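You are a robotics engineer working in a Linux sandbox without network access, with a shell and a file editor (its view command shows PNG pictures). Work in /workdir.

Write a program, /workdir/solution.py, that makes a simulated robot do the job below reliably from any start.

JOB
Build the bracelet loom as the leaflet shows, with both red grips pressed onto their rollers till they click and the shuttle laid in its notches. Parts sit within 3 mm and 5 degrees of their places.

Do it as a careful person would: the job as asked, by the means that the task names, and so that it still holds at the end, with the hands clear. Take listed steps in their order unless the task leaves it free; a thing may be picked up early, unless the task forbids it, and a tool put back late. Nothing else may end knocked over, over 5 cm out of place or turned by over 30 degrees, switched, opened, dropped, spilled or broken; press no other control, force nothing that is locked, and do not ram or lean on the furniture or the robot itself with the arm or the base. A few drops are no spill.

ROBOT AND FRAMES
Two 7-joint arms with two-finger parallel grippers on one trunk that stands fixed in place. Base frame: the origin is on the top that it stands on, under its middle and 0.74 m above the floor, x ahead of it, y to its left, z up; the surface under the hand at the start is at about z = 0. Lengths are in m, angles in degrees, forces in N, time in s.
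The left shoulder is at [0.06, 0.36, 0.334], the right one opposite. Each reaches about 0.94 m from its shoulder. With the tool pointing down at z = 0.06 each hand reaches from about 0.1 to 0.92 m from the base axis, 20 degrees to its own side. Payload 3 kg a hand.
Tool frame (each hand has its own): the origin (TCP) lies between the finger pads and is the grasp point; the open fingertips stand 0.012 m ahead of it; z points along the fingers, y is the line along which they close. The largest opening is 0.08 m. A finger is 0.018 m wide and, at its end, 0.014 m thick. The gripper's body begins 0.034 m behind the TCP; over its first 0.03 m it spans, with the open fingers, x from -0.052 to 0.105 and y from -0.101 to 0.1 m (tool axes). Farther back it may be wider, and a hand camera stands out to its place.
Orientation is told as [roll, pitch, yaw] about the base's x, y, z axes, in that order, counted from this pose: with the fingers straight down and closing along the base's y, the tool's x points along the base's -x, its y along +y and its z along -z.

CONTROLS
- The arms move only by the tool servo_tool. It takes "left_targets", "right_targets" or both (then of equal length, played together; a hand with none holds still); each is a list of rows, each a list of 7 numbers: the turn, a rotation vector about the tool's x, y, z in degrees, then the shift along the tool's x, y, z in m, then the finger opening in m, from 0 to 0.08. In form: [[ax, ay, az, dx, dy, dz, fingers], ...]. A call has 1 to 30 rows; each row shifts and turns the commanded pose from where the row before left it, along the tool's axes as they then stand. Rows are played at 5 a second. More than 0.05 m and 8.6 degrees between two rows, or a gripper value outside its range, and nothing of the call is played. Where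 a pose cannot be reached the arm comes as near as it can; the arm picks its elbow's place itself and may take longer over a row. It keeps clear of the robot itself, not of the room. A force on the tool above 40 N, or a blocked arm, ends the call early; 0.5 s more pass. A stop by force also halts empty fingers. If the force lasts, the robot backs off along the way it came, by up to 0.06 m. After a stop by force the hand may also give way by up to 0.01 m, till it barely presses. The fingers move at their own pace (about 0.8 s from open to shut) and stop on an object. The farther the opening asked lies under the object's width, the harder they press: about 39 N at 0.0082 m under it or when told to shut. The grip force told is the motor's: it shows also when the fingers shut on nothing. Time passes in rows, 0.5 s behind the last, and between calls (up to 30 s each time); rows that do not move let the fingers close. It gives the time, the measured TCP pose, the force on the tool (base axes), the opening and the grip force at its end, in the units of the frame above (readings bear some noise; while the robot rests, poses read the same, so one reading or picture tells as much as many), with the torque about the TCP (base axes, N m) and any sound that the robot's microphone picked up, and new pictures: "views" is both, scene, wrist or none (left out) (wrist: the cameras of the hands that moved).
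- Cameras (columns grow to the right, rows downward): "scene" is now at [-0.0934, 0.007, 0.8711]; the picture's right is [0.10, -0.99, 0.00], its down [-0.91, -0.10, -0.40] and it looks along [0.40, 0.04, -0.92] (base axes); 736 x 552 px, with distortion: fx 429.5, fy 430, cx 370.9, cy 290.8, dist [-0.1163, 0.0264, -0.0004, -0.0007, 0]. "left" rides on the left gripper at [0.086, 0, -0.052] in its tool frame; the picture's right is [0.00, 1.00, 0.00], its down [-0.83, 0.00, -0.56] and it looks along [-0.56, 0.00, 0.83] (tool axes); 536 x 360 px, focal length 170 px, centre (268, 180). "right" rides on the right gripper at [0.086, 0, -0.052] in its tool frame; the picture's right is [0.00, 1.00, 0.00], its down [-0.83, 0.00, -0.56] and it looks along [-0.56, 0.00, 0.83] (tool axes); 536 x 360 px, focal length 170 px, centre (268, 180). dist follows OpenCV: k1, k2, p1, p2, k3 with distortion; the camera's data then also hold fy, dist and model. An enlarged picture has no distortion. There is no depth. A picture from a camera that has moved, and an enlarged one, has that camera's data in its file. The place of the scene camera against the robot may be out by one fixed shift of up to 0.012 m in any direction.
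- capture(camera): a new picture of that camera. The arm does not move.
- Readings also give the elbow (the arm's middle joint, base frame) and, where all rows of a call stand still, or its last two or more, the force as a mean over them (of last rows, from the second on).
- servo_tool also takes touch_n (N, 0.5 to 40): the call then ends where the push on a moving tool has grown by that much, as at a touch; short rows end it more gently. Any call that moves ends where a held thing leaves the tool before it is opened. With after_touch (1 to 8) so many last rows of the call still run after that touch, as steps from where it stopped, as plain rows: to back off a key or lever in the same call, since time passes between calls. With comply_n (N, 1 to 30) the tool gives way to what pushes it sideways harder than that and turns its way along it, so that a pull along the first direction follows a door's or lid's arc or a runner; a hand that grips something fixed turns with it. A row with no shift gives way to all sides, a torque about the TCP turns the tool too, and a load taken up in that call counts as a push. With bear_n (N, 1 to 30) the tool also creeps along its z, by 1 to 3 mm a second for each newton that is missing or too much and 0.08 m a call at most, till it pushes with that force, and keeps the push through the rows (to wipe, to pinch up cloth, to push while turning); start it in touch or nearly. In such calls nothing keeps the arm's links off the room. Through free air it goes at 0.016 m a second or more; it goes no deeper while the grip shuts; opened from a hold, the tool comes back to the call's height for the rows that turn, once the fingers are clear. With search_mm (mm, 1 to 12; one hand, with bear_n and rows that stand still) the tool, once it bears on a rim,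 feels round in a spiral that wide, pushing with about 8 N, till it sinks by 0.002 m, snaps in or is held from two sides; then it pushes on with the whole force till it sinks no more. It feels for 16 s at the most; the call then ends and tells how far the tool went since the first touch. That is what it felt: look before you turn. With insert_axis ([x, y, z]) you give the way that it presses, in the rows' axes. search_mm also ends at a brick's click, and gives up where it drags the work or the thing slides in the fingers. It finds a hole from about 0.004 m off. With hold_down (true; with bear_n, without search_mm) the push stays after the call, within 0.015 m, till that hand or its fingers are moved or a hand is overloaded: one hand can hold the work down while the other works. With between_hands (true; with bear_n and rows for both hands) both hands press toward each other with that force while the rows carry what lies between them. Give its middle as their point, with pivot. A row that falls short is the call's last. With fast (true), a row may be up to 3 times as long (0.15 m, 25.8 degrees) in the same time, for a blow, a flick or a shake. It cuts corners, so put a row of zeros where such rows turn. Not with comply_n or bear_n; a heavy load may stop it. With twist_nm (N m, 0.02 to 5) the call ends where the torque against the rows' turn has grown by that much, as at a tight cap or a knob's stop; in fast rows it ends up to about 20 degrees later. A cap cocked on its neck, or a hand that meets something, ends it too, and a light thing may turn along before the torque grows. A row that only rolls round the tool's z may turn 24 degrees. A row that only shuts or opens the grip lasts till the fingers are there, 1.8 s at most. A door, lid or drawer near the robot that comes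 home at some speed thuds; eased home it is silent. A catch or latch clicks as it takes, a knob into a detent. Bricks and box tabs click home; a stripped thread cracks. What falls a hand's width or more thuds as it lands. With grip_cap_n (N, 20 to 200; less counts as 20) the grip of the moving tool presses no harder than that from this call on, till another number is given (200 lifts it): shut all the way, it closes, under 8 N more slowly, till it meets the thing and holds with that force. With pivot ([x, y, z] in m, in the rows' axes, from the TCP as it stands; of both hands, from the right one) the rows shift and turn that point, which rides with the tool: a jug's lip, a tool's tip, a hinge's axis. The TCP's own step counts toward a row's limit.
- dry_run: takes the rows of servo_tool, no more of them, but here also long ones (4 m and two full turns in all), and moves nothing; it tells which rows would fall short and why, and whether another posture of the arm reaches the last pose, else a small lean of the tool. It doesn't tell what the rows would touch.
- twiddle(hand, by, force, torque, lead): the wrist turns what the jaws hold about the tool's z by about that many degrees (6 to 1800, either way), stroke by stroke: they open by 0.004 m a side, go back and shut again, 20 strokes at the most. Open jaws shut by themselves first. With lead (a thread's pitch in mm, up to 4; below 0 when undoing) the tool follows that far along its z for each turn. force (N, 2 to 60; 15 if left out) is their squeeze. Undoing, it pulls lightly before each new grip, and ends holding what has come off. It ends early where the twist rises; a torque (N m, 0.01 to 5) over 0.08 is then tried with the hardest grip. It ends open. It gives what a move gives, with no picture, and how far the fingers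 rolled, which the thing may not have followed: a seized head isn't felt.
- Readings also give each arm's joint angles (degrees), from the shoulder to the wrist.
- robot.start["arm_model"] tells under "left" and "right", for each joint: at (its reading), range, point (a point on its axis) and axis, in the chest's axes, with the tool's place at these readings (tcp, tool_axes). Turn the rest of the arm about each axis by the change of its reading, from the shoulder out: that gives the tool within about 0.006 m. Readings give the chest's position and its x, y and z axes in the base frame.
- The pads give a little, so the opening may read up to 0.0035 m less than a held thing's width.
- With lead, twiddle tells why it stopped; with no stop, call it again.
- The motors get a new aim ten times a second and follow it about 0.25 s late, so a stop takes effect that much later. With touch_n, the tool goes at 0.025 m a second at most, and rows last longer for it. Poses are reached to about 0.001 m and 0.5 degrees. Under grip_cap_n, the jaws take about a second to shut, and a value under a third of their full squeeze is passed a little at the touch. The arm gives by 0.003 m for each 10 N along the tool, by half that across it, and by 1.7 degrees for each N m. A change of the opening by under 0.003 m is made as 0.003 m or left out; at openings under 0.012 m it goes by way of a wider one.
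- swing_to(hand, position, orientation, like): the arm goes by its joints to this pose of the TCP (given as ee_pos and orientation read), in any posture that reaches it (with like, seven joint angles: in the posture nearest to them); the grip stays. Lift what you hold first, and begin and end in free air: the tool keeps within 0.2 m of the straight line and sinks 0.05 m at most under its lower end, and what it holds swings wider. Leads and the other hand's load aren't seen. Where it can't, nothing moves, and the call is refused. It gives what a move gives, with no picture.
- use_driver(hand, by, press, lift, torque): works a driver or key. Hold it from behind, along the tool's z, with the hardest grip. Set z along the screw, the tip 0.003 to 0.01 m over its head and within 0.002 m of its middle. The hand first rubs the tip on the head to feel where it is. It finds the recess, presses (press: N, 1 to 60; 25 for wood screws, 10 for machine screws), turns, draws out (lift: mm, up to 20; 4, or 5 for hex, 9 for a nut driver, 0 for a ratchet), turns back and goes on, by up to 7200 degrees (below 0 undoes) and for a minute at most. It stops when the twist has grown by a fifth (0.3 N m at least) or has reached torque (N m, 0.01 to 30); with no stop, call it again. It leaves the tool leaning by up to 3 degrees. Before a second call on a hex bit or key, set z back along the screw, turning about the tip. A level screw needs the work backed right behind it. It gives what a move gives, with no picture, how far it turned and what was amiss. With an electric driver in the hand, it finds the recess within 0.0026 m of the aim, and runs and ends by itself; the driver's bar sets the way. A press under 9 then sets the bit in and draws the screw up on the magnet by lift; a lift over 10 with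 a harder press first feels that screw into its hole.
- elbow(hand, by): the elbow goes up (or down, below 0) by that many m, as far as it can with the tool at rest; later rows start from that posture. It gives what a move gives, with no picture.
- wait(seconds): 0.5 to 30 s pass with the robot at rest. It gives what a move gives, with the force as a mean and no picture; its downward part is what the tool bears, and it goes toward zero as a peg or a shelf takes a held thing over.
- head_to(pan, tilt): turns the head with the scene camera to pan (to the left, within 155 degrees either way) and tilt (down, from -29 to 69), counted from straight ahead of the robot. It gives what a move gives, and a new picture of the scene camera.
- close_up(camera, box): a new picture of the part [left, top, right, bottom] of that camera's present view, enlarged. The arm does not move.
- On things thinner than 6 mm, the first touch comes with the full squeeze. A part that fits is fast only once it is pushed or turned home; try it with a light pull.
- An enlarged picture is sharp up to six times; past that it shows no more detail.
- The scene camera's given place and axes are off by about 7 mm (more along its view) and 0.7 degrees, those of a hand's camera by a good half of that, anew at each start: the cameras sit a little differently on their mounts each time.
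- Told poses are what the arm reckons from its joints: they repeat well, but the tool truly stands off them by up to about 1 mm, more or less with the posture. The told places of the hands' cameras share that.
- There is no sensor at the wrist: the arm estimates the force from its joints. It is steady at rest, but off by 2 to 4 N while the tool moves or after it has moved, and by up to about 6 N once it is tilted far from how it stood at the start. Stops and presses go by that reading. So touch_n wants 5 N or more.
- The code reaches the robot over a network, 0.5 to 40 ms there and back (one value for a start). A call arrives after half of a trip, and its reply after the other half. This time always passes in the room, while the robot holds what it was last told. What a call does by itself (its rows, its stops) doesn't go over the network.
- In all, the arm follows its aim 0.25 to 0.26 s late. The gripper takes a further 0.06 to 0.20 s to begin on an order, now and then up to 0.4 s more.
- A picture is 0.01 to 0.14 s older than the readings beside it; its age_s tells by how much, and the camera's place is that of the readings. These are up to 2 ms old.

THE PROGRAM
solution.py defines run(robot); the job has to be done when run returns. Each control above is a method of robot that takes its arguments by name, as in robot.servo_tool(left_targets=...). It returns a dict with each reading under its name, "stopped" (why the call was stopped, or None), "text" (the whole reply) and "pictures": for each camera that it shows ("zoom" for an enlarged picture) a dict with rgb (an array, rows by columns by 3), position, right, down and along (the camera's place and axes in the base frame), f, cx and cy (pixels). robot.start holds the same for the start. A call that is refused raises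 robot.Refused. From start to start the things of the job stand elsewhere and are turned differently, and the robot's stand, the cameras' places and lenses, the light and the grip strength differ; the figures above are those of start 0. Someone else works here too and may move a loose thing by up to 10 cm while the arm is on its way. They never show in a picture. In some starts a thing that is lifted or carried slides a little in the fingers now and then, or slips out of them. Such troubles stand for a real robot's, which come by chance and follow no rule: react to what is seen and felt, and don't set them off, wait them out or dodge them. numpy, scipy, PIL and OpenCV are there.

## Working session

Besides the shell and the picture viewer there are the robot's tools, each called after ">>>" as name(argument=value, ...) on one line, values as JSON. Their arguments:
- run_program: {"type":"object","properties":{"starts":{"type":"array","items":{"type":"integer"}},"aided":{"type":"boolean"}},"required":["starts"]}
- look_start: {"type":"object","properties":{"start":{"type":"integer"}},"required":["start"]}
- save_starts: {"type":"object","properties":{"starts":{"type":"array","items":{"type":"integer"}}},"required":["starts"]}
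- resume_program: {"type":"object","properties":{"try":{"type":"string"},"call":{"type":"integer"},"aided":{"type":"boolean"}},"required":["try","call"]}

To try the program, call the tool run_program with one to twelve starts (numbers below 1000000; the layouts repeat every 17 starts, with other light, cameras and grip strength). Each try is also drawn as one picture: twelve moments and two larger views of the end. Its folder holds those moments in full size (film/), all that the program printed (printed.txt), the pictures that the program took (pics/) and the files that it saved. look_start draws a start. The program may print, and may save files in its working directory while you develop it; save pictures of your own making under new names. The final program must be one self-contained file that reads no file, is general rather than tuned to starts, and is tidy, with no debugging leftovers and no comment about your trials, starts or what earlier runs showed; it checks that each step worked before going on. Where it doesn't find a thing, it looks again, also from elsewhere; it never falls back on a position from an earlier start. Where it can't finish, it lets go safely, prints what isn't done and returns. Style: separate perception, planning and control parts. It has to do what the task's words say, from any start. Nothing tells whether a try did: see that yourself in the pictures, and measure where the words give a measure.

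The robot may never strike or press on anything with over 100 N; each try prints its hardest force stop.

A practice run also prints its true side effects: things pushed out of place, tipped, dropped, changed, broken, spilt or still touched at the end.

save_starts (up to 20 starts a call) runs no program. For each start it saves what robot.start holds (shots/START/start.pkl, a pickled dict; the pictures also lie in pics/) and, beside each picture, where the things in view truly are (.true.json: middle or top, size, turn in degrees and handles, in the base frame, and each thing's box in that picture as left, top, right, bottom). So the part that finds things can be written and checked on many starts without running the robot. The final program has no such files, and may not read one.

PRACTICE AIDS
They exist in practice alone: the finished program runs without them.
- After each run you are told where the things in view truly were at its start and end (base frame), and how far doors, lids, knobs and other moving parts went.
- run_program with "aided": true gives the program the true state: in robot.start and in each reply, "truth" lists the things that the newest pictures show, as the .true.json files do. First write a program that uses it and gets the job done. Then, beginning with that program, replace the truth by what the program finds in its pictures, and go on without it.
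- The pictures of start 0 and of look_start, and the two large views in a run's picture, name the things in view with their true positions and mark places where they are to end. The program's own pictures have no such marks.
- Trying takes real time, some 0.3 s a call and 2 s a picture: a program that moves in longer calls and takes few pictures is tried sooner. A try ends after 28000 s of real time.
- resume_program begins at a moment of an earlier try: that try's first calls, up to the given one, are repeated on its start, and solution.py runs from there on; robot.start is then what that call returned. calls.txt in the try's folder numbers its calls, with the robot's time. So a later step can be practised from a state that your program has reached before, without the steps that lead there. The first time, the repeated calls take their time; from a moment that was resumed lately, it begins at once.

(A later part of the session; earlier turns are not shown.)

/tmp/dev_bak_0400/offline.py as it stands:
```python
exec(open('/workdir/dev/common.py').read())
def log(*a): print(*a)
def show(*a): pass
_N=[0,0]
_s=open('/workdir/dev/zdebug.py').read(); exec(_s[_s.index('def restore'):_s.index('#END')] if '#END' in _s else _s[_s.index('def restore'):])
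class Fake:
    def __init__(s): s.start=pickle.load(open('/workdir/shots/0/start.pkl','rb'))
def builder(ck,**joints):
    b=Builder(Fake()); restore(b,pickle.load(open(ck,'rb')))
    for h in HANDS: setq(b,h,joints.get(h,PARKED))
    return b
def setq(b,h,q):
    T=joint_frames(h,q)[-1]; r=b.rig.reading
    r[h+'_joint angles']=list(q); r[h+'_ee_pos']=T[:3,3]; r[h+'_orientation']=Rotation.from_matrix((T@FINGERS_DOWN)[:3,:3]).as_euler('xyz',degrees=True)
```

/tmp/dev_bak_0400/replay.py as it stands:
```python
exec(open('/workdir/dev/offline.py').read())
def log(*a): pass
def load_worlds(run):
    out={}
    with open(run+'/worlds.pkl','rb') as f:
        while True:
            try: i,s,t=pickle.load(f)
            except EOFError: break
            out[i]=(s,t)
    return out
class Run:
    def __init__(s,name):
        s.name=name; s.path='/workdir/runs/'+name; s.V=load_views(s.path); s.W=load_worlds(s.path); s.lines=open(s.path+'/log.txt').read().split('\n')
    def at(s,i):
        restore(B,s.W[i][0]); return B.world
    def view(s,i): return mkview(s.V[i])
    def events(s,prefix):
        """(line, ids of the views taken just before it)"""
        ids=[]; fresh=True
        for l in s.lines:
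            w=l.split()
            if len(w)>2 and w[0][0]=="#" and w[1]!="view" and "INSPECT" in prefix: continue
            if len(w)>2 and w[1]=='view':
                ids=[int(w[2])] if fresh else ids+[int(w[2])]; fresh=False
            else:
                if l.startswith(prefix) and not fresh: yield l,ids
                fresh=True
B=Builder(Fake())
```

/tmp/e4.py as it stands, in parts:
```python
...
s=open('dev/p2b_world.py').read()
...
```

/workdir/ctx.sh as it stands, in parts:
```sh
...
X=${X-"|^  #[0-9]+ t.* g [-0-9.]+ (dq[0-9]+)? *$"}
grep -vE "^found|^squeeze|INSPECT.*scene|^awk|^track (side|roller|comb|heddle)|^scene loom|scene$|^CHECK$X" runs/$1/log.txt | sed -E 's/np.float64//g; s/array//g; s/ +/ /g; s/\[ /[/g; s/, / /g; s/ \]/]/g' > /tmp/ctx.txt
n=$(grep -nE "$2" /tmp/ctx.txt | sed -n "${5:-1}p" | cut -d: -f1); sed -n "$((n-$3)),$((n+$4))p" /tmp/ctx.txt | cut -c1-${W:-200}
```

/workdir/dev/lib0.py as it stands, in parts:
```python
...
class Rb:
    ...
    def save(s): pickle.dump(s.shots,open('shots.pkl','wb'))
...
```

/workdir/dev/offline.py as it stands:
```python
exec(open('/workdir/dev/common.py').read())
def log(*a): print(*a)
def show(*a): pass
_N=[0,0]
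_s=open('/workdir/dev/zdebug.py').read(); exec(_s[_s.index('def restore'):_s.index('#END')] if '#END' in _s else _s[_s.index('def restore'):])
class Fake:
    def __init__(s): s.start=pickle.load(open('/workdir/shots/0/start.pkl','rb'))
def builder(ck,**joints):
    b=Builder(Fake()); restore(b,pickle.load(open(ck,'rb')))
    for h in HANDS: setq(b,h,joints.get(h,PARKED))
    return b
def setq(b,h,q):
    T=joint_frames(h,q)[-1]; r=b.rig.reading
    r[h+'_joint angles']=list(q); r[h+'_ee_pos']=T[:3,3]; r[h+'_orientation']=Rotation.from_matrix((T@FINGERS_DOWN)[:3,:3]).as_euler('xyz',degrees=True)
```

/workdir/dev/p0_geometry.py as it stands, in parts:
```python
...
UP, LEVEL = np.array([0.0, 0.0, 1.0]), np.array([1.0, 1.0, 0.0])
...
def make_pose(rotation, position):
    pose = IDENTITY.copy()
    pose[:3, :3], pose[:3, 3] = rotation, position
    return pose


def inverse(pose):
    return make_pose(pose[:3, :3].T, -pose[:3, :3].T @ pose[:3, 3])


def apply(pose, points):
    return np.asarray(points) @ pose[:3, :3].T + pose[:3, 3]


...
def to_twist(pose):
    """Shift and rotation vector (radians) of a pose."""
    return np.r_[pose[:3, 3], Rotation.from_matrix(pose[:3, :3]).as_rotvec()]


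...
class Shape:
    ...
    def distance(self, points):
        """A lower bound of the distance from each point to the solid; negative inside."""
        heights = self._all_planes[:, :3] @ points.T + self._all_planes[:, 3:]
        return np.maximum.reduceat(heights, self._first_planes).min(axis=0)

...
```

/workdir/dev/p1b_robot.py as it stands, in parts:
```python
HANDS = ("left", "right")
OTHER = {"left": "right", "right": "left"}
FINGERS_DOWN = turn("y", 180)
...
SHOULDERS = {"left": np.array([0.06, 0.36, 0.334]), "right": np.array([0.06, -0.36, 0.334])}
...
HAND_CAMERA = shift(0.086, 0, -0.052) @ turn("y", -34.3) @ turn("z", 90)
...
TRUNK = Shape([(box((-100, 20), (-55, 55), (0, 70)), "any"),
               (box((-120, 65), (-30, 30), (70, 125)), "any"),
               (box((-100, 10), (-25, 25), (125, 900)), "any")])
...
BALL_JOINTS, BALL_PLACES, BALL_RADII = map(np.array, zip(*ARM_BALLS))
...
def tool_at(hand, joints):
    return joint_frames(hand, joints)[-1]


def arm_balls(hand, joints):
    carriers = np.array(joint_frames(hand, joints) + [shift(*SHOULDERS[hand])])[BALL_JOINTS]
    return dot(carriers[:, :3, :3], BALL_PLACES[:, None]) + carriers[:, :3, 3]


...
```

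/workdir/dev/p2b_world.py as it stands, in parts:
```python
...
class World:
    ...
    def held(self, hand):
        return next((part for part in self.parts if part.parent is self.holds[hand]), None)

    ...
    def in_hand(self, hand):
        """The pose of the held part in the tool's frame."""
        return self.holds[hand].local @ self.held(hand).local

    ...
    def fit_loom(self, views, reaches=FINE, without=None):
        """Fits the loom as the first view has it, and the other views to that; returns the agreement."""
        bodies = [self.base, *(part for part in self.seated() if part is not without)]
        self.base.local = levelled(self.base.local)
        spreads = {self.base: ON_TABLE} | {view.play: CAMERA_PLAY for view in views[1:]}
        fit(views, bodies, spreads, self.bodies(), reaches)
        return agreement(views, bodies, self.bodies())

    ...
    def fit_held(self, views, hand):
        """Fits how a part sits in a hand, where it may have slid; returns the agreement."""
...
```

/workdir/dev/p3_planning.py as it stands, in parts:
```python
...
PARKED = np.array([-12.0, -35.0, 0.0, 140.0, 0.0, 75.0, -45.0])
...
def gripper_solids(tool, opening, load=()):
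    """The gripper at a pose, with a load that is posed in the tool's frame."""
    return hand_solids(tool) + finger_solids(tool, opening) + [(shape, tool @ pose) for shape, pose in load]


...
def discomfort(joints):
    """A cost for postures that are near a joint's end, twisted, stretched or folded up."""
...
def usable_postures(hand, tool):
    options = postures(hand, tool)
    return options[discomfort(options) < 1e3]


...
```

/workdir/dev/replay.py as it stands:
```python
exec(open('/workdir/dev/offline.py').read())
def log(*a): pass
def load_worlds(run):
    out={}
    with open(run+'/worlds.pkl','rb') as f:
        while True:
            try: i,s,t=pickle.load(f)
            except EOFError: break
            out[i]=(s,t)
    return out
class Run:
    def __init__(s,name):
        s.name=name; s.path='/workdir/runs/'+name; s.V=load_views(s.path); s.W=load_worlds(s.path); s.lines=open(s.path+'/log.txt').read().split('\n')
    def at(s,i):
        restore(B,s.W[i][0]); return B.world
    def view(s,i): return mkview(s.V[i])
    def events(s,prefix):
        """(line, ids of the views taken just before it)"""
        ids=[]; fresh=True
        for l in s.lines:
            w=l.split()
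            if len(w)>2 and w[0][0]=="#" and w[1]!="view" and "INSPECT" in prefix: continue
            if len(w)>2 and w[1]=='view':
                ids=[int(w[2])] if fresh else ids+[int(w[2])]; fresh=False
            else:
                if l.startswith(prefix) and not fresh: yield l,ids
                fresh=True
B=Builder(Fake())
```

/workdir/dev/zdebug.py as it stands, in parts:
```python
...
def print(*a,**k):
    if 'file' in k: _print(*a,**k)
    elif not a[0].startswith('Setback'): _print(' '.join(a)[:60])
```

```bash
cd /workdir; cat > /tmp/t22.py <<'E'
exec(open('/workdir/dev/offline.py').read())
def P(p,o): return make_pose(Rotation.from_euler('xyz',o,degrees=True).as_matrix(),p)@FINGERS_DOWN
def detail(h,q,op,oq=PARKED):
    T=tool_at(h,q); balls=arm_balls(h,q); ob=arm_balls(OTHER[h],oq); sol=gripper_solids(T,op)
    d=cdist(balls,ob)-BALL_RADII[:,None]-BALL_RADII; i,j=np.unravel_index(d.argmin(),d.shape)
    g=np.array([[s.distance(apply(inverse(p),c[None]))[0]-r for c,r in zip(ob,BALL_RADII)] for s,p in sol]); a,b=np.unravel_index(g.argmin(),g.shape)
    t=TRUNK.distance(balls)-BALL_RADII
    print('  balls',i,j,round(d.min()*1000),'| gripper',a,b,round(g.min()*1000),(g[:,0]*1000).round(),'| trunk',t.argmin(),round(t.min()*1000),'cam',(T@HAND_CAMERA)[:3,3]-SHOULDERS[OTHER[h]]*LEVEL)
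for h,p,o,op in (('right',[0.255, 0.2995, 0.0984],[0.3, -0.3, -104.7],.047),('right',[0.2559, 0.2997, 0.0984],[-0.4, 0.1, 77.4],.047),('left',[0.2024, -0.2499, 0.072],[35.0, -29.8, 97.8],.032),('left',[0.1776, -0.293, 0.1016],[-2.2, 53.9, -4.5],.055),('right',[0.2459, 0.3116, 0.1135],[-0.1, 15.0, -87.5],.03),('left',[0.3298, -0.3123, 0.115],[-0.1, -0.1, -95.2],.005)):
    q=usable_postures(h,P(p,o)); q=q[discomfort(q).argmin()]; print(h,p,q.round()); detail(h,q,op)
E
python /tmp/t22.py; python dev/t_guard.py 2>&1 | tail -22 | cut -c1-250
```

```text
right [0.255, 0.2995, 0.0984] [  54.   44.   23.   93.  -22.   48. -169.]
  balls 15 5 13 | gripper 3 2 16 [ 43. 108. 118.  73.] | trunk 9 75 cam [0.217 0.023 0.15 ]
right [0.2559, 0.2997, 0.0984] [ 54.  44.  23.  93. -22.  48.   9.]
  balls 15 5 14 | gripper 2 2 16 [ 43. 109.  74. 119.] | trunk 9 75 cam [ 0.177 -0.144  0.151]
left [0.2024, -0.2499, 0.072] [  46.   61.   32.   74.    2.   84. -181.]
  balls 21 1 63 | gripper 2 0 13 [23. 40. 13. 31.] | trunk 8 123 cam [0.185 0.019 0.066]
left [0.1776, -0.293, 0.1016] [46. 57. 30. 80. 24. 73. 53.]
  balls 16 4 89 | gripper 1 2 2 [70. 70. 22. 22.] | trunk 8 120 cam [0.109 0.07  0.202]
right [0.2459, 0.3116, 0.1135] [  44.   42.   31.  103.  -30.   29. -181.]
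  balls 22 3 37 | gripper 0 3 2 [48. 88. 81. 62.] | trunk 9 101 cam [0.183 0.021 0.186]
left [0.3298, -0.3123, 0.115] [ 52.  48.  21.  82. -19.  53. -17.]
  balls 16 4 60 | gripper 3 3 44 [101. 169. 149. 156.] | trunk 10 94 cam [0.278 0.133 0.167]
Traceback (most recent call last):
  File "/workdir/dev/t_guard.py", line 9, in <module>
    g=max((r.arm_gap(j,.08) for j in q),default=np.nan); lg=max((r.links_gap(j) for j in q),default=np.nan)
                                                            ~~~^^^^^^^^^^^^^^^^^^^^^^^^^^^^^^^^^^^^^^^^^^^^
  File "/workdir/dev/t_guard.py", line 9, in <genexpr>
    g=max((r.arm_gap(j,.08) for j in q),default=np.nan); lg=max((r.links_gap(j) for j in q),default=np.nan)
                                                                 ~~~~~~~~~~~^^^
  File "/workdir/dev/p3_planning.py", line 184, in links_gap
    return min((cdist(balls, balls) - radii)[WRIST_BALLS, STAND_BALLS].min(),
                ~~~~~^^^^^^^^^^^^^^
ValueError: XA must be a 2-dimensional array.
```

```bash
cd /workdir; grep -E "TESTDROP|^HUNTED|=====" runs/028_start9/log.txt | tail -3 | cut -c1-200;  grep -E "TESTDROP|^HUNTED|=====" runs/028_start12/log.txt | sed -E 's/ +/ /g' | sed -n 13,24p | cut -c1-200; echo; n=$(grep -n "TESTDROP shuttle" runs/028_start4/log.txt | cut -d: -f1); tail -n +$n runs/028_start4/log.txt | grep -E "^HUNTED|^confirm|^track shuttle|^felt|^searched|servo_tool left.* g 0.02" | sed -E 's/np.float64//g; s/array//g; s/ +/ /g; s/\[ /[/g; s/, / /g; s/ \]/]/g' | cut -c1-200 | head -24
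```

```text
===== right grip left 11.9 lean 55
===== right grip right 12.9 lean 55
TESTDROP grip [ 0.279 -0.352  0.126]
===== left roller right 10.2 lean 0
TESTDROP roller [ 0.449 -0.254 0.156]
HUNTED roller 4 0.78 [ 464.39 -207.33 22.46 -47.65 28.58 -98.19] [ 0.456 -0.208 0.03 ] TRUEMISS [0.7 0.5 0.5] z0.025 tilt73
===== drag roller right 0.0 [-37. 93. 0.]
HUNTED roller 4 0.72 [ 475.71 -195.9 13. 0. 0. -84.54] [ 0.46 -0.198 0.03 ] TRUEMISS [ 0.6 0.4 -0. ] z0.013 tilt90
HUNTED grip 4 0.66 [ 470.42 -265.23 16.4 -119.71 -9.38 5.42] [ 0.456 -0.264 0.03 ] TRUEMISS [ 0. -1.2 -0.4] z0.016 tilt90
===== drag roller right 0.1 [-10. 100. 0.]
HUNTED roller 4 0.77 [ 468.52 -101.23 13. 0. 0. -84.99] [ 0.454 -0.103 0.03 ] TRUEMISS [ 0.8 0.7 -0. ] z0.013 tilt90
===== drag roller right 0.1 [-42. -91. 0.]
HUNTED roller 4 0.72 [ 426.86 -191.52 13. -36.26 33.26 -80.3 ] [ 0.411 -0.192 0.03 ] TRUEMISS [ 0.5 1. -0. ] z0.013 tilt90
===== left roller left 11.6 lean 15
===== left roller left 4.4 lean 15

HUNTED shuttle 4 0.72 [179.7 45.66 8.6 -0. -0. -134.68] [0.169 0.042 0.03] TRUEMISS [-0.7 0.3 0.4] z0.009 tilt0
confirm shuttle 0.85 [-0.02 0.08 0. 0. 0. -0.28]
confirm shuttle 0.82 [0.26 0.01 0. 0. 0. -0.26]
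 #864 t1295.2 servo_tool left 2 [0.1798 0.0456 0.0183] [-0.1 -0.1 -135.0] F [0.9 1.4 0.8] M [0.01 -0.01 0.12] g 0.0235 
 #865 t1296.1 servo_tool left 2 [0.1797 0.0456 0.0183] [-0.1 -0.1 -135.0] F [1.1 1.4 0.8] M [0.01 0.0 0.11] g 0.0235 
 #866 t1297.5 servo_tool left 1 {'touch_n': 14} [0.1793 0.0458 0.0383] [-0.2 -0.1 -135.0] F [0.5 0.5 -2.3] M [0.17 0.0 0.06] g 0.0235 
 #867 t1299.0 servo_tool left 5 [0.1792 0.0462 0.0888] [-0.2 -0.1 -135.0] F [0.1 -0.1 -2.6] M [0.28 -0.11 0.08] g 0.0235 
track shuttle (0.86 ([0.55 -0.31 0.98 0.  -0.85 -0.01]))
track shuttle (0.84 ([0.87 -0.55 -0.03 0.02 -0.06 -0.28])) (0.84 ([0.91 -0.53 -0.04 0.05 -0.03 -0.39])) (0.84 ([0.91 -0.53 -0.04 0.05 -0.03 -0.38]))
 #877 t1317.2 servo_tool left 2 {'touch_n': 10.5} [0.2647 -0.1061 0.1015] [0.0 0.3 117.1] F [0.8 1.0 0.2] M [0.2 -0.09 0.11] g 0.0228 
 #878 t1318.3 servo_tool left 3 [0.2647 -0.1061 0.1018] [0.0 0.3 117.0] F [0.7 1.0 0.4] M [0.2 -0.09 0.11] g 0.0228 
track shuttle (0.56 ([0.07 -0.08 0.88 -0.03 1.3  -0.02])) (0.58 ([0.29 -0.16 0.93 -0.01 1.75 -0.37])) (0.55 ([0.34 -0.19 1.04 -0.02 1.7  -0.39]))
 #881 t1320.6 servo_tool left 1 {'touch_n': 10.5} [0.2657 -0.1061 0.0936] [-0.2 -1.3 117.0] F [0.2 0.3 -0.1] M [0.11 -0.07 0.09] g 0.0228 
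 #882 t1321.7 servo_tool left 3 [0.2657 -0.1061 0.0937] [-0.2 -1.3 117.0] F [0.4 0.3 -0.2] M [0.11 -0.06 0.09] g 0.0228 
track shuttle (0.54 ([0.55 0.36 0.01 -0.  0.71 -0.38])) (0.56 ([0.6  0.2  0.11 0.02 1.61 -0.4])) (0.56 ([0.61 0.18 0.11 0.02 1.62 -0.41]))
 #885 t1324.3 servo_tool left 3 [0.2661 -0.1061 0.092] [0.2 -0.9 117.0] F [0.2 0.3 0.4] M [0.17 -0.08 0.09] g 0.0228 
 #886 t1326.0 servo_tool left 7 {'touch_n': 7} [0.2657 -0.1061 0.0874] [0.0 -0.6 117.2] F [0.5 0.0 0.7] M [0.31 -0.06 0.12] g 0.0226 STOP stopped in row 6 (left hand): touch 
felt 4.36 [0.11 0.06 -4.36 0.01 0.27 -0.37]
 #887 t1343.2 servo_tool left 2 {'bear_n': 10 'search_mm': 3 'insert_axis': [0.010471784116245915 -0.0 0.9999451693655119]} [0.2628 -0.1034 0.0872] [-0.3 -0.6 117.6] F [-0.1 -0.7 4.5] M [0.13 -0.14 -0
searched 4.16 [-3.61 1.43 -4.11 0.3 0.27 -0.77]
 #888 t1344.2 servo_tool left 4 {'touch_n': 7} [0.2628 -0.1026 0.0874] [0.0 -0.6 117.0] F [-0.2 1.2 -2.0] M [0.05 0.0 -0.1] g 0.0224 STOP stopped in row 3 (left hand): touch 
felt 4.36 [-4.32 1.07 -4.3 0.01 0.27 -0.17]
 #889 t1361.4 servo_tool left 2 {'bear_n': 10 'search_mm': 3 'insert_axis': [0.010471784116245915 -0.0 0.999945169365512]} [0.2609 -0.1017 0.0873] [-0.1 -0.5 117.8] F [0.5 -0.1 6.0] M [0.07 -0.14 0.0]
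searched 4.26 [-5.98 2.36 -4.17 0.1 0.37 -0.97]
```

```bash
cd /workdir; sed -n 1,32p dev/p2_perception.py; grep -n "^class\|^def\|    def " dev/p2_perception.py | tr '\n' ';' | sed -E 's/ +/ /g'; echo; sed -n '/^class StraySearch/,$p' dev/p2_perception.py; cat dev/t_hunt.py
```

```text
# ======================================================================================
# Perception
# ======================================================================================

# A colour is a stroke in the plane of log(red/green) and log(blue/green), counted from the
# table's colour: its two ends and its width.
COLOURS = {
    "wood": ((0.29, -0.35), (0.47, -0.70), 0.10),
    "brown": ((0.30, -0.14), (0.60, -0.51), 0.10),
    "red": ((0.62, -0.12), (1.25, -0.26), 0.15),
    "pink": ((0.55, 0.06), (0.75, 0.17), 0.14),
    "teal": ((-0.32, -0.03), (-0.85, -0.04), 0.18),
    "white": ((0.14, -0.16), (0.24, -0.29), 0.09),
    "steel": ((0.0, 0.0), (0.2, -0.15), 0.15),
    "any": ((0.0, 0.0), (0.1, 0.0), 10.0),
}
# How far a pose may be off before a fit: along its own x, y, z in mm, then round them in degrees.
ON_TABLE = (10, 10, 0.5, 0.05, 0.05, 5)
FIRM_IN_HAND, SLID_IN_HAND = (1, 0.8, 1, 0.2, 0.5, 0.3), (10, 0.8, 10, 0.3, 15, 0.4)
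IN_SEAT, ON_AXLE = (1.5, 1, 1, 1.5, 1, 1), (4, 1, 1, 20, 1, 1)
FREE = (10, 10, 10, 10, 10, 10)
HAND_MOUNT, SCENE_MOUNT = (5, 5, 5, 0.6, 0.6, 0.6), (6, 6, 8, 0.5, 0.5, 0.5)
ARM_PLAY, CAMERA_PLAY = (0.5, 0.5, 0.5, 0.04, 0.04, 0.04), (2, 2, 2, 0.2, 0.2, 0.2)
# How far from its expected place an edge is looked for, round by round.
COARSE = (20 * MM, 12 * MM, 7 * MM)
FINE = (5 * MM, 2.5 * MM, 1.2 * MM, 0.8 * MM)


def ramp(value, start, end):
    """Runs from 0 at start to 1 at end."""
31:def ramp(value, start, end):;36:def best_of(trials):;41:def chroma(rgb):;46:def table_chroma(rgb):;54:class Frame:;57: def __init__(self, local, parent=None):;60: def expected(self):;64: def pose(self, tools=None):;70: def chain(self):;74:class Correction(Frame):;77: def __init__(self, parent=None):;80: def expected(self):;84:class Body(Frame):;87: def __init__(self, shape, local=None, parent=None):;92:def told_pose(picture, camera, state):;100:def window_round(picture, points):;113:def padded(shape, pose, margin):;118:class View:;121: def __init__(self, picture, camera, mount, cast, state):;139: def pose(self):;142: def project(self, points):;146: def scale(self, place):;150: def on_plane(self, pixels, height):;156: def likeness(self, colour, leeway=1.0):;165: def paint(self, mask, corners, origin=(0, 0)):;175: def _robot_mask(self):;185: def gripper_solids(self):;194:class Edges:;199: def __init__(self, view, body, others):;227: def scan(self, reach, off_colour=0.1):;245: def sample(image):;262: def match(self, expected):;271: def jacobians(self):;285:def visible_edges(views, bodies, others):;290:def fit(views, bodies, spreads, others=(), reaches=FINE):;324:def agreement(views, bodies, others=()):;338:def silhouette(view, shape, pose, colours=COLOURS, corner=(0, 0), size=None):;347:def covering(view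, bodies, colours=COLOURS):;355:def unexplained(view, colour, known):;362:def patches(view, mask, radius):;373:class ColourSearch:;378: def __init__(self, view, kind, known):;383: def _scores(self, pose, slack):;400: def slide(self, pose, slack):;407: def is_gone(self, pose):;412: def best_turn(self, pixel, slack, lie, yaws=range(0, 360, 10)):;417: def placed(place, yaw):;426: def candidates(self, least=0.33):;434:class StraySearch:;439: def __init__(self, views, shape, place, known):;451: def scores(self, poses, blur=3 * MM):;468: def _jolted(self, poses, shifts, rotations):;473: def candidates(self, starts=3000, climbers=150):;
class StraySearch:
    """Looks in several views for a part near a place, where it may lie on other things at any slant."""

    SAMPLES = 120

    def __init__(self, views, shape, place, known):
        self.shape, self.place, self.random = shape, place, np.random.default_rng(0)
        telling = np.flatnonzero(~np.isin(shape.edge_colours, ("any", "steel")))
        chosen = self.random.choice(telling, self.SAMPLES, replace=False)
        self.clues, self.count = [], len(views) * self.SAMPLES
        for view, colour in itertools.product(views, np.unique(shape.edge_colours[chosen])):
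            points = shape.edge_points[chosen][shape.edge_colours[chosen] == colour]
            plain = view.likeness(colour) > 0.5 + covering(view, known, ["any"])
            masks = plain, unexplained(view, colour, known)
            distances = [cv2.distanceTransform(np.uint8(mask == 0), cv2.DIST_L2, 3) for mask in masks]
            self.clues.append((view, points, np.array(distances) / view.scale(place), covering(view, known)))

    def scores(self, poses, blur=3 * MM):
        """For each pose the share of the part that falls on its colour; what may be hidden counts less.

        A good deal of that colour has to be such as no known body accounts for.
        """
        borne_out = novel = 0.0
        for view, points, distances, covered in self.clues:
            placed = points @ poses[:, :3, :3].transpose(0, 2, 1) + poses[:, None, :3, 3]
            pixels = view.project(placed).round().astype(int)
            columns, rows = pixels.clip(0, view.size - 1).T
            beyond = np.abs(pixels.T - (columns, rows)).max(axis=0) / view.scale(self.place)
            on_colour, on_novel = ramp(distances[:, rows, columns] + beyond, blur, 0)
            above_table = ramp(placed[..., 2].T, -blur, 0)
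            borne_out += (np.maximum(on_colour, 0.35 * covered[rows, columns]) * above_table).sum(axis=0)
            novel += on_novel.sum(axis=0)
        return borne_out / self.count * ramp(novel / self.count, 0, 0.4)

    def _jolted(self, poses, shifts, rotations):
        jolts = np.tile(IDENTITY, (len(poses), 1, 1))
        jolts[:, :3, :3], jolts[:, :3, 3] = rotations.as_matrix(), shifts + self.shape.middle
        return poses @ jolts @ shift(*-self.shape.middle)

    def candidates(self, starts=3000, climbers=150):
        """Poses that random climbs from many starts end at, the likeliest first."""
        random, radius = self.random, self.shape.radius
        spans = self.shape.high - self.shape.middle
        levers = np.sqrt(spans @ spans - spans ** 2)
        poses = self._jolted(np.tile(shift(*self.place - self.shape.middle), (starts, 1, 1)),
                             random.normal(0, 0.02 + radius / 6, (starts, 3)), Rotation.random(starts, random))
        poses = poses[np.argsort(-self.scores(poses, 0.04))[:climbers]]
        for blur in np.geomspace(0.04, 3 * MM, 25):
            scores = self.scores(poses, blur)
            for _ in range(12):
                shifts, arcs = random.normal(0, blur / 4, (2, climbers, 3))
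                trials = self._jolted(poses, shifts, Rotation.from_rotvec(arcs / levers))
                gains = np.maximum(self.scores(trials, blur) - scores, 0)
                poses[gains > 0], scores = trials[gains > 0], scores + gains
        return poses[np.argsort(-scores)]
exec(open('dev/replay.py').read())
import re,types
_z=open('dev/zdebug.py').read(); exec(_z[_z.index('def true_miss'):_z.index('_look0=')])
def log(*a):
    if a[0]=='locate': print(a[2],end=' ')
K={k.name:k for k,_ in KIT}
def cases(r):
    ids=[]
    for l in r.lines:
        w=l.split()
        if len(w)>2 and w[1]=='view': ids.append(int(w[2]))
        if l.startswith('HUNTED'): yield K[w[1]],ids[-int(w[2])-1:],np.array(re.findall(r'\[([^]]*)\]',l)[1].split(),float),l
if __name__=='__main__':
  for name in sys.argv[1:]:
    name,_,sel=name.partition(':'); r=Run(name)
    for n,(k,ids,place,l) in enumerate(cases(r)):
        if sel and str(n) not in sel.split(','): continue
        w=r.at(ids[-1]); t=time.time(); print(name,n,k.name,len(ids),'was',l.split()[3],end=': ')
        s,T=w.locate([r.view(i) for i in ids],k,place)
        print('->',round(s,2),true_miss(types.SimpleNamespace(truth=r.W[ids[-1]][1]),k,T),'my tilt',round(np.degrees(np.arccos(T[2,2].clip(-1,1)))),f'{time.time()-t:.0f}s',flush=True)
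```

```bash
cd /workdir; cat > /tmp/t23.py <<'E'
exec(open('dev/replay.py').read())
import glob
def tw(T): t=to_twist(T); return np.r_[t[:3]*1000,np.degrees(t[3:])].round(1)
for name in sys.argv[1:]:
    r=Run(name); ids=[]; last=None; out=[]
    for l in r.lines:
        w=l.split()
        if len(w)>2 and w[1]=='view':
            ids=(ids if last=='view' else [])+[int(w[2])]; last='view'
        elif l.startswith('loom'): last='loom'
        else: last=None
        if l.startswith('track shuttle'):
            wd=r.at(ids[-1]); hand=[h for h in HANDS if wd.held(h)]
            if not hand: continue
            res=[]
            for sp in ((10, 0.8, 10, 0.3, 15, 0.4),(10,4,10,15,15,0.4)):
                SLID_IN_HAND=sp; wd=r.at(ids[-1]); vs=[r.view(i) for i in ids]; h=hand[0]; a=wd.in_hand(h)
                if len(vs)>1: wd.fit_loom(vs)
                s=wd.fit_held(vs,h); res.append(f'{s:.2f} {tw(inverse(a)@wd.in_hand(h))}')
            print(name,ids,*res)
E
python /tmp/t23.py 028_start4 028_start10 028_start11 026_start1 026_start2 2>&1 | sed -E 's/ +/ /g'
```

```text
028_start4 [260] 0.83 [-0.3 0.5 -0.8 0. -1.1 -0. ] 0.83 [-0.3 0.5 -0.8 0. -1.1 -0. ]
028_start4 [270] 0.86 [-0.4 -0.3 -1. -0. -0.9 0. ] 0.86 [-0.4 -0.3 -1. -0. -0.9 0. ]
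028_start4 [271, 272] 0.84 [-0.5 -0.2 1. -0. 0.8 0.3] 0.84 [-0.5 -0.2 1. -0. 0.8 0.3]
028_start4 [273, 274] 0.55 [ 0.6 0.5 -0.9 0.1 1.4 -0.2] 0.83 [ 0.1 0.5 -1. 10.5 -0.4 -0.6]
028_start4 [275, 276] 0.54 [-0.4 0.4 0.8 -0. -0.6 0.4] 0.72 [-1.1 -0.4 0.6 13. -1.2 0.1]
028_start4 [279] 0.60 [ 0.8 -0.6 -2.2 0. -0.9 -0.4] 0.82 [ 0.7 -0.4 -1.4 19.1 -2. 0.1]
028_start4 [280, 281] 0.40 [-0.8 -1. -0.4 -0. -0.3 -0.6] 0.40 [-0.8 -1. -0.4 -0. -0.3 -0.6]
028_start4 [282, 283] 0.37 [ 0.5 0.4 1.2 -0. 0.3 0.8] 0.78 [ 0.2 0.3 -1.6 35.7 0. 0.5]
028_start4 [284, 285] 0.40 [-0.9 -0.6 0. 0. 0.1 -0.4] 0.83 [-0.1 0. -3. 37.3 -0.5 -0.3]
028_start4 [288] 0.44 [-0.4 -0.7 -0.1 -0. 0.1 0.1] 0.84 [ 0.3 0.4 -1.7 40.4 -0.5 0.2]
028_start4 [289, 290] 0.42 [ 0.2 0.4 -0.8 0. -0.5 -0.3] 0.68 [ 2.1 1.2 -1.9 33.4 -0.1 -0.6]
028_start4 [291, 292] 0.35 [ 1. 0.6 1.1 -0. 0.2 0.5] 0.73 [ 0.2 0.4 -0.9 35.3 0.4 0.3]
028_start4 [293, 294] 0.36 [ 0.2 -0.2 -0.1 0. 0.1 -0.2] 0.64 [-0.5 0.5 -2.1 28.4 -1.3 -0.5]
028_start4 [297] 0.59 [-0.1 0. -6.5 0. -7.4 -0.4] 0.84 [-0.8 0.2 -1.2 40.7 -0.2 0.4]
028_start4 [298, 299] 0.38 [-1.3 0. 1. -0. 0.2 -0.2] 0.71 [-3.2 0.4 5.6 31.3 6.5 -2.2]
028_start4 [300, 301] 0.44 [ 0.9 0.1 -1.2 0. -0.3 -0. ] 0.64 [-2.1 0.4 5.3 27.2 5.9 -1.8]
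028_start4 [302, 303] 0.41 [ 0.1 -0.1 0.5 -0. 0.4 0. ] 0.67 [-2.8 0.3 6. 27.9 6.2 -1.9]
028_start4 [314] 0.90 [-0.3 0.1 1.4 0. 0.5 -0.1] 0.90 [-0.3 0.1 1.4 0. 0.5 -0.1]
028_start4 [315, 316] 0.78 [-0. -0.6 -1.2 0. -0.6 0. ] 0.78 [-0. -0.6 -1.2 0. -0.6 0. ]
028_start4 [317, 318] 0.81 [ 0. 0.1 0.1 -0. -0. 0. ] 0.81 [ 0. 0.1 0.1 -0. -0. 0. ]
028_start4 [319, 320] 0.77 [-0. -0. -0.1 0. -0. 0. ] 0.77 [-0. -0. -0.1 0. -0. 0. ]
028_start10 [224] 0.85 [ 0.1 0.2 0.6 0. -0.1 -0.1] 0.85 [ 0.1 0.2 0.6 0. -0.1 -0.1]
028_start10 [225] 0.85 [-0. 0. 0. -0. -0.1 0. ] 0.85 [-0. 0. 0. -0. -0.1 0. ]
028_start11 [222] 0.85 [ 0. -0.5 1.9 -0. 0.5 -0. ] 0.85 [ 0. -0.5 1.9 -0. 0.5 -0. ]
028_start11 [223, 224] 0.76 [-0. 0.5 -1.2 0.1 -0.5 0.1] 0.76 [-0. 0.5 -1.2 0.1 -0.5 0.1]
028_start11 [225, 226] 0.78 [-0. 0.1 0.2 -0.1 -0. -0. ] 0.78 [-0. 0.1 0.2 -0.1 -0. -0. ]
028_start11 [227, 228] 0.78 [ 0. 0. -0.1 0. -0.1 -0. ] 0.78 [ 0. 0. -0.1 0. -0.1 -0. ]
026_start1 [197] 0.87 [ 0.2 -0.6 1.4 -0. -0.5 -0.1] 0.87 [ 0.2 -0.6 1.4 -0. -0.5 -0.1]
026_start1 [198, 199] 0.86 [-0.1 -0.1 -6.3 -0. 4.6 -0.1] 0.83 [-0.1 -0.3 -6.2 -0.1 4.7 0.1]
026_start1 [202] 0.89 [-0.3 -0.3 1.3 -0. -0.3 -0. ] 0.89 [-0.3 -0.3 1.3 -0. -0.3 -0. ]
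026_start1 [203, 204] 0.83 [-0.8 -0.4 -1.3 0. 0.2 -0.1] 0.83 [-0.8 -0.4 -1.3 0. 0.2 -0.1]
026_start1 [205, 206] 0.87 [-0. 0.1 0.3 -0.1 0.2 0. ] 0.87 [-0. 0.1 0.3 -0.1 0.2 0. ]
026_start1 [207, 208] 0.86 [-0. 0. 0.1 0. 0. -0.1] 0.86 [-0. 0. 0.1 0. 0. -0.1]
026_start2 [175] 0.85 [-0. -0.6 -1.2 -0. -1. 0.1] 0.85 [-0. -0.6 -1.2 -0. -1. 0.1]
026_start2 [176, 177] 0.78 [ 0. -0.6 0.9 -0.1 1. -0.1] 0.78 [ 0. -0.6 0.9 -0.1 1. -0.1]
026_start2 [178, 179] 0.77 [-0.3 -0. 0.4 0. 0.2 0.1] 0.77 [-0.3 -0. 0.4 0. 0.2 0.1]
026_start2 [180, 181] 0.75 [-0.1 -0.1 0.1 -0. -0. -0. ] 0.75 [-0.1 -0.1 0.1 -0. -0. -0. ]
```

```bash
cd /workdir; grep -E "^found" runs/028_start12/log.txt | sed -E 's/ +/ /g' | cut -c1-70 | tail -11; for r in runs/02[568]_start*; do echo -n "$(basename $r):$(awk '/CHECKPOINT/{exit} /^HUNTED/{printf "%s %s,", $2, $4}' $r/log.txt) "; done; ls runs/028_start12/pics | sed -n 25,50p | tr '\n' ' '
```

```text
found comb 0.93 [ 295.68 -421.11 6. 0. 0. 109.09]
found heddle 0.95 [ 348.01 -403. 6. 0. 0. 109.01]
found shuttle 0.71 [249.76 266.9 8.6 0. 0. 165.01]
found side 0.94 [376.95 152.16 18. 0. 0. -86.57]
found side 0.96 [442.05 156.16 18. 0. 0. -86.58]
found roller 0.93 [ 298.36 -609.92 13. 0. 0. 172.53]
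found roller 0.93 [ 452.11 -522.01 13. -0. -0. -165.74]
found grip 0.85 [ 205.39 -251.22 7. 3.65 89.95 -3.65]
found grip 0.78 [ 406.21 -155.64 7. -8.69 89.7 8.69]
found comb 0.92 [ 294.97 -419.67 6. 0. 0. 109.02]
found heddle 0.95 [ 346.81 -401.86 6. 0. 0. 108.96]
025_start0: 025_start10: 025_start12: 025_start13: 025_start14: 025_start4: 025_start6: 025_start8: 025_start9: 026_start1: 026_start11: 026_start15: 026_start16: 026_start2: 026_start3: 026_start5: 026_start7: 028_start10: 028_start11: 028_start12:comb 0.66, 028_start15: 028_start4: 028_start9: 034_scene.json 034_scene.png 035_zoom.json 035_zoom.png 036_zoom.json 036_zoom.png 037_zoom.json 037_zoom.png 038_zoom.json 038_zoom.png 040_zoom.json 040_zoom.png 041_zoom.json 041_zoom.png 042_zoom.json 042_zoom.png 043_zoom.json 043_zoom.png 044_zoom.json 044_zoom.png 048_zoom.json 048_zoom.png 049_zoom.json 049_zoom.png 054_zoom.json 054_zoom.png 
```

```bash
cd /workdir; sed -n '/^def covering/,/^class StraySearch/p' dev/p2_perception.py; python -c "
from PIL import Image
im=Image.open('runs/028_start12/pics/034_scene.png'); im.crop((430,180,590,300)).resize((800,600),Image.BICUBIC).save('/tmp/a.png')"
```

```text
def covering(view, bodies, colours=COLOURS):
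    """Mask of the robot, the wall and some bodies, or their pieces of some colours."""
    mask, solids = view.covered.copy(), [(body.shape, body.pose(view.state.tools)) for body in bodies]
    for shape, pose in [*solids, *view.gripper_solids(), (WALL, IDENTITY)]:
        mask |= silhouette(view, shape, pose, colours)
    return mask


def unexplained(view, colour, known):
    """Mask of where a view shows a colour that none of the known bodies accounts for."""
    explained = cv2.dilate(covering(view, known, (colour, "any")), None, iterations=2)
    mask = np.uint8(view.likeness(colour) > 0.5) & ~explained
    return cv2.morphologyEx(mask, cv2.MORPH_OPEN, np.ones((2, 2)))


def patches(view, mask, radius):
    """Middle pixel and half size of each patch that may be a part of some radius, the largest first."""
    stats = cv2.connectedComponentsWithStats(np.uint8(mask))[2][1:]
    for left, top, width, height, area in sorted(stats, key=lambda patch: -patch[4]):
        pixel = np.array([left + width / 2, top + height / 2])
        place = view.on_plane(pixel, 0.02)
        inside = (WORK_AREA[0] < place[:2]).all() and (place[:2] < WORK_AREA[1]).all()
        if inside and area > max(12, (0.2 * radius * view.scale(place)) ** 2):
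            yield pixel, min(60, max(width, height) // 2 + 2)


class ColourSearch:
    """Looks for a kind of part anywhere on the table by the patch of colour that it would show."""

    RING = 3

    def __init__(self, view, kind, known):
        self.view, self.kind = view, kind
        self.unseen = covering(view, known) > 0
        self.likeness = np.where(self.unseen, np.float32(0.2), view.likeness(kind.colour))

    def _scores(self, pose, slack):
        """How well the patch fits for each shift of up to slack pixels; 1 is perfect."""
        pixels = self.view.project(apply(pose, self.kind.shape.corners))
        corner = np.floor(pixels.min(axis=0)).astype(int) - self.RING - 2
        size = np.ceil(pixels.max(axis=0)).astype(int) + self.RING + 3 - corner
        if (size > 2 * self.view.size).any():
            return np.zeros((2 * slack + 1, 2 * slack + 1), np.float32)
        patch = silhouette(self.view, self.kind.shape, pose, [self.kind.colour], corner, size)
        whole = silhouette(self.view, self.kind.shape, pose, COLOURS, corner, size)
        ring = cv2.dilate(whole, None, iterations=self.RING + 1) - cv2.dilate(whole, None)
        inner = patch * cv2.blur(np.float32(patch), (3, 3)) ** 3
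        kernel = np.float32(inner / max(inner.sum(), 1) - 0.7 * ring / max(ring.sum(), 1))
        window = cv2.warpAffine(self.likeness, np.c_[np.eye(2), slack - corner].astype(float),
                                tuple((size + 2 * slack).tolist()), flags=cv2.INTER_NEAREST,
                                borderValue=0.2)
        return cv2.matchTemplate(window, kernel, cv2.TM_CCORR)

    def slide(self, pose, slack):
        """The best score near a pose, and the pose shifted there."""
        _, score, _, place = cv2.minMaxLoc(self._scores(pose, slack))
        middle = apply(pose, self.kind.shape.middle)
        there = self.view.on_plane(self.view.project(middle) + place - slack, middle[2])
        return score, moved(pose, there - middle)

    def is_gone(self, pose):
        """True if the place is in plain view and does not show the part."""
        patch = silhouette(self.view, self.kind.shape, pose, [self.kind.colour]) > 0
        return patch.any() and self.unseen[patch].mean() < 0.25 and self.slide(pose, 2)[0] < 0.3

    def best_turn(self, pixel, slack, lie, yaws=range(0, 360, 10)):
        """Score and pose of the best match near a pixel, for one way to lie."""
        centre = self.kind.shape.middle
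        middle = apply(lie, centre)

        def placed(place, yaw):
            return shift(*place[:2]) @ turn("z", yaw) @ shift(*-middle[:2]) @ lie

        place = self.view.on_plane(pixel, middle[2])
        for narrower in (3, 1, 0):
            score, pose, yaw = best_of((*self.slide(placed(place, yaw), slack), yaw) for yaw in yaws)
            place, yaws, slack = apply(pose, centre), yaw + narrower * np.arange(-2, 3), 4
        return score, pose

    def candidates(self, least=0.33):
        """Scores and poses of what may be the part, the likeliest first."""
        found = [self.best_turn(pixel, slack, lie)
                 for pixel, slack in patches(self.view, self.likeness > 0.5, self.kind.shape.radius)
                 for lie in self.kind.lies]
        return sorted((hit for hit in found if hit[0] > least), key=lambda hit: -hit[0])


class StraySearch:
```

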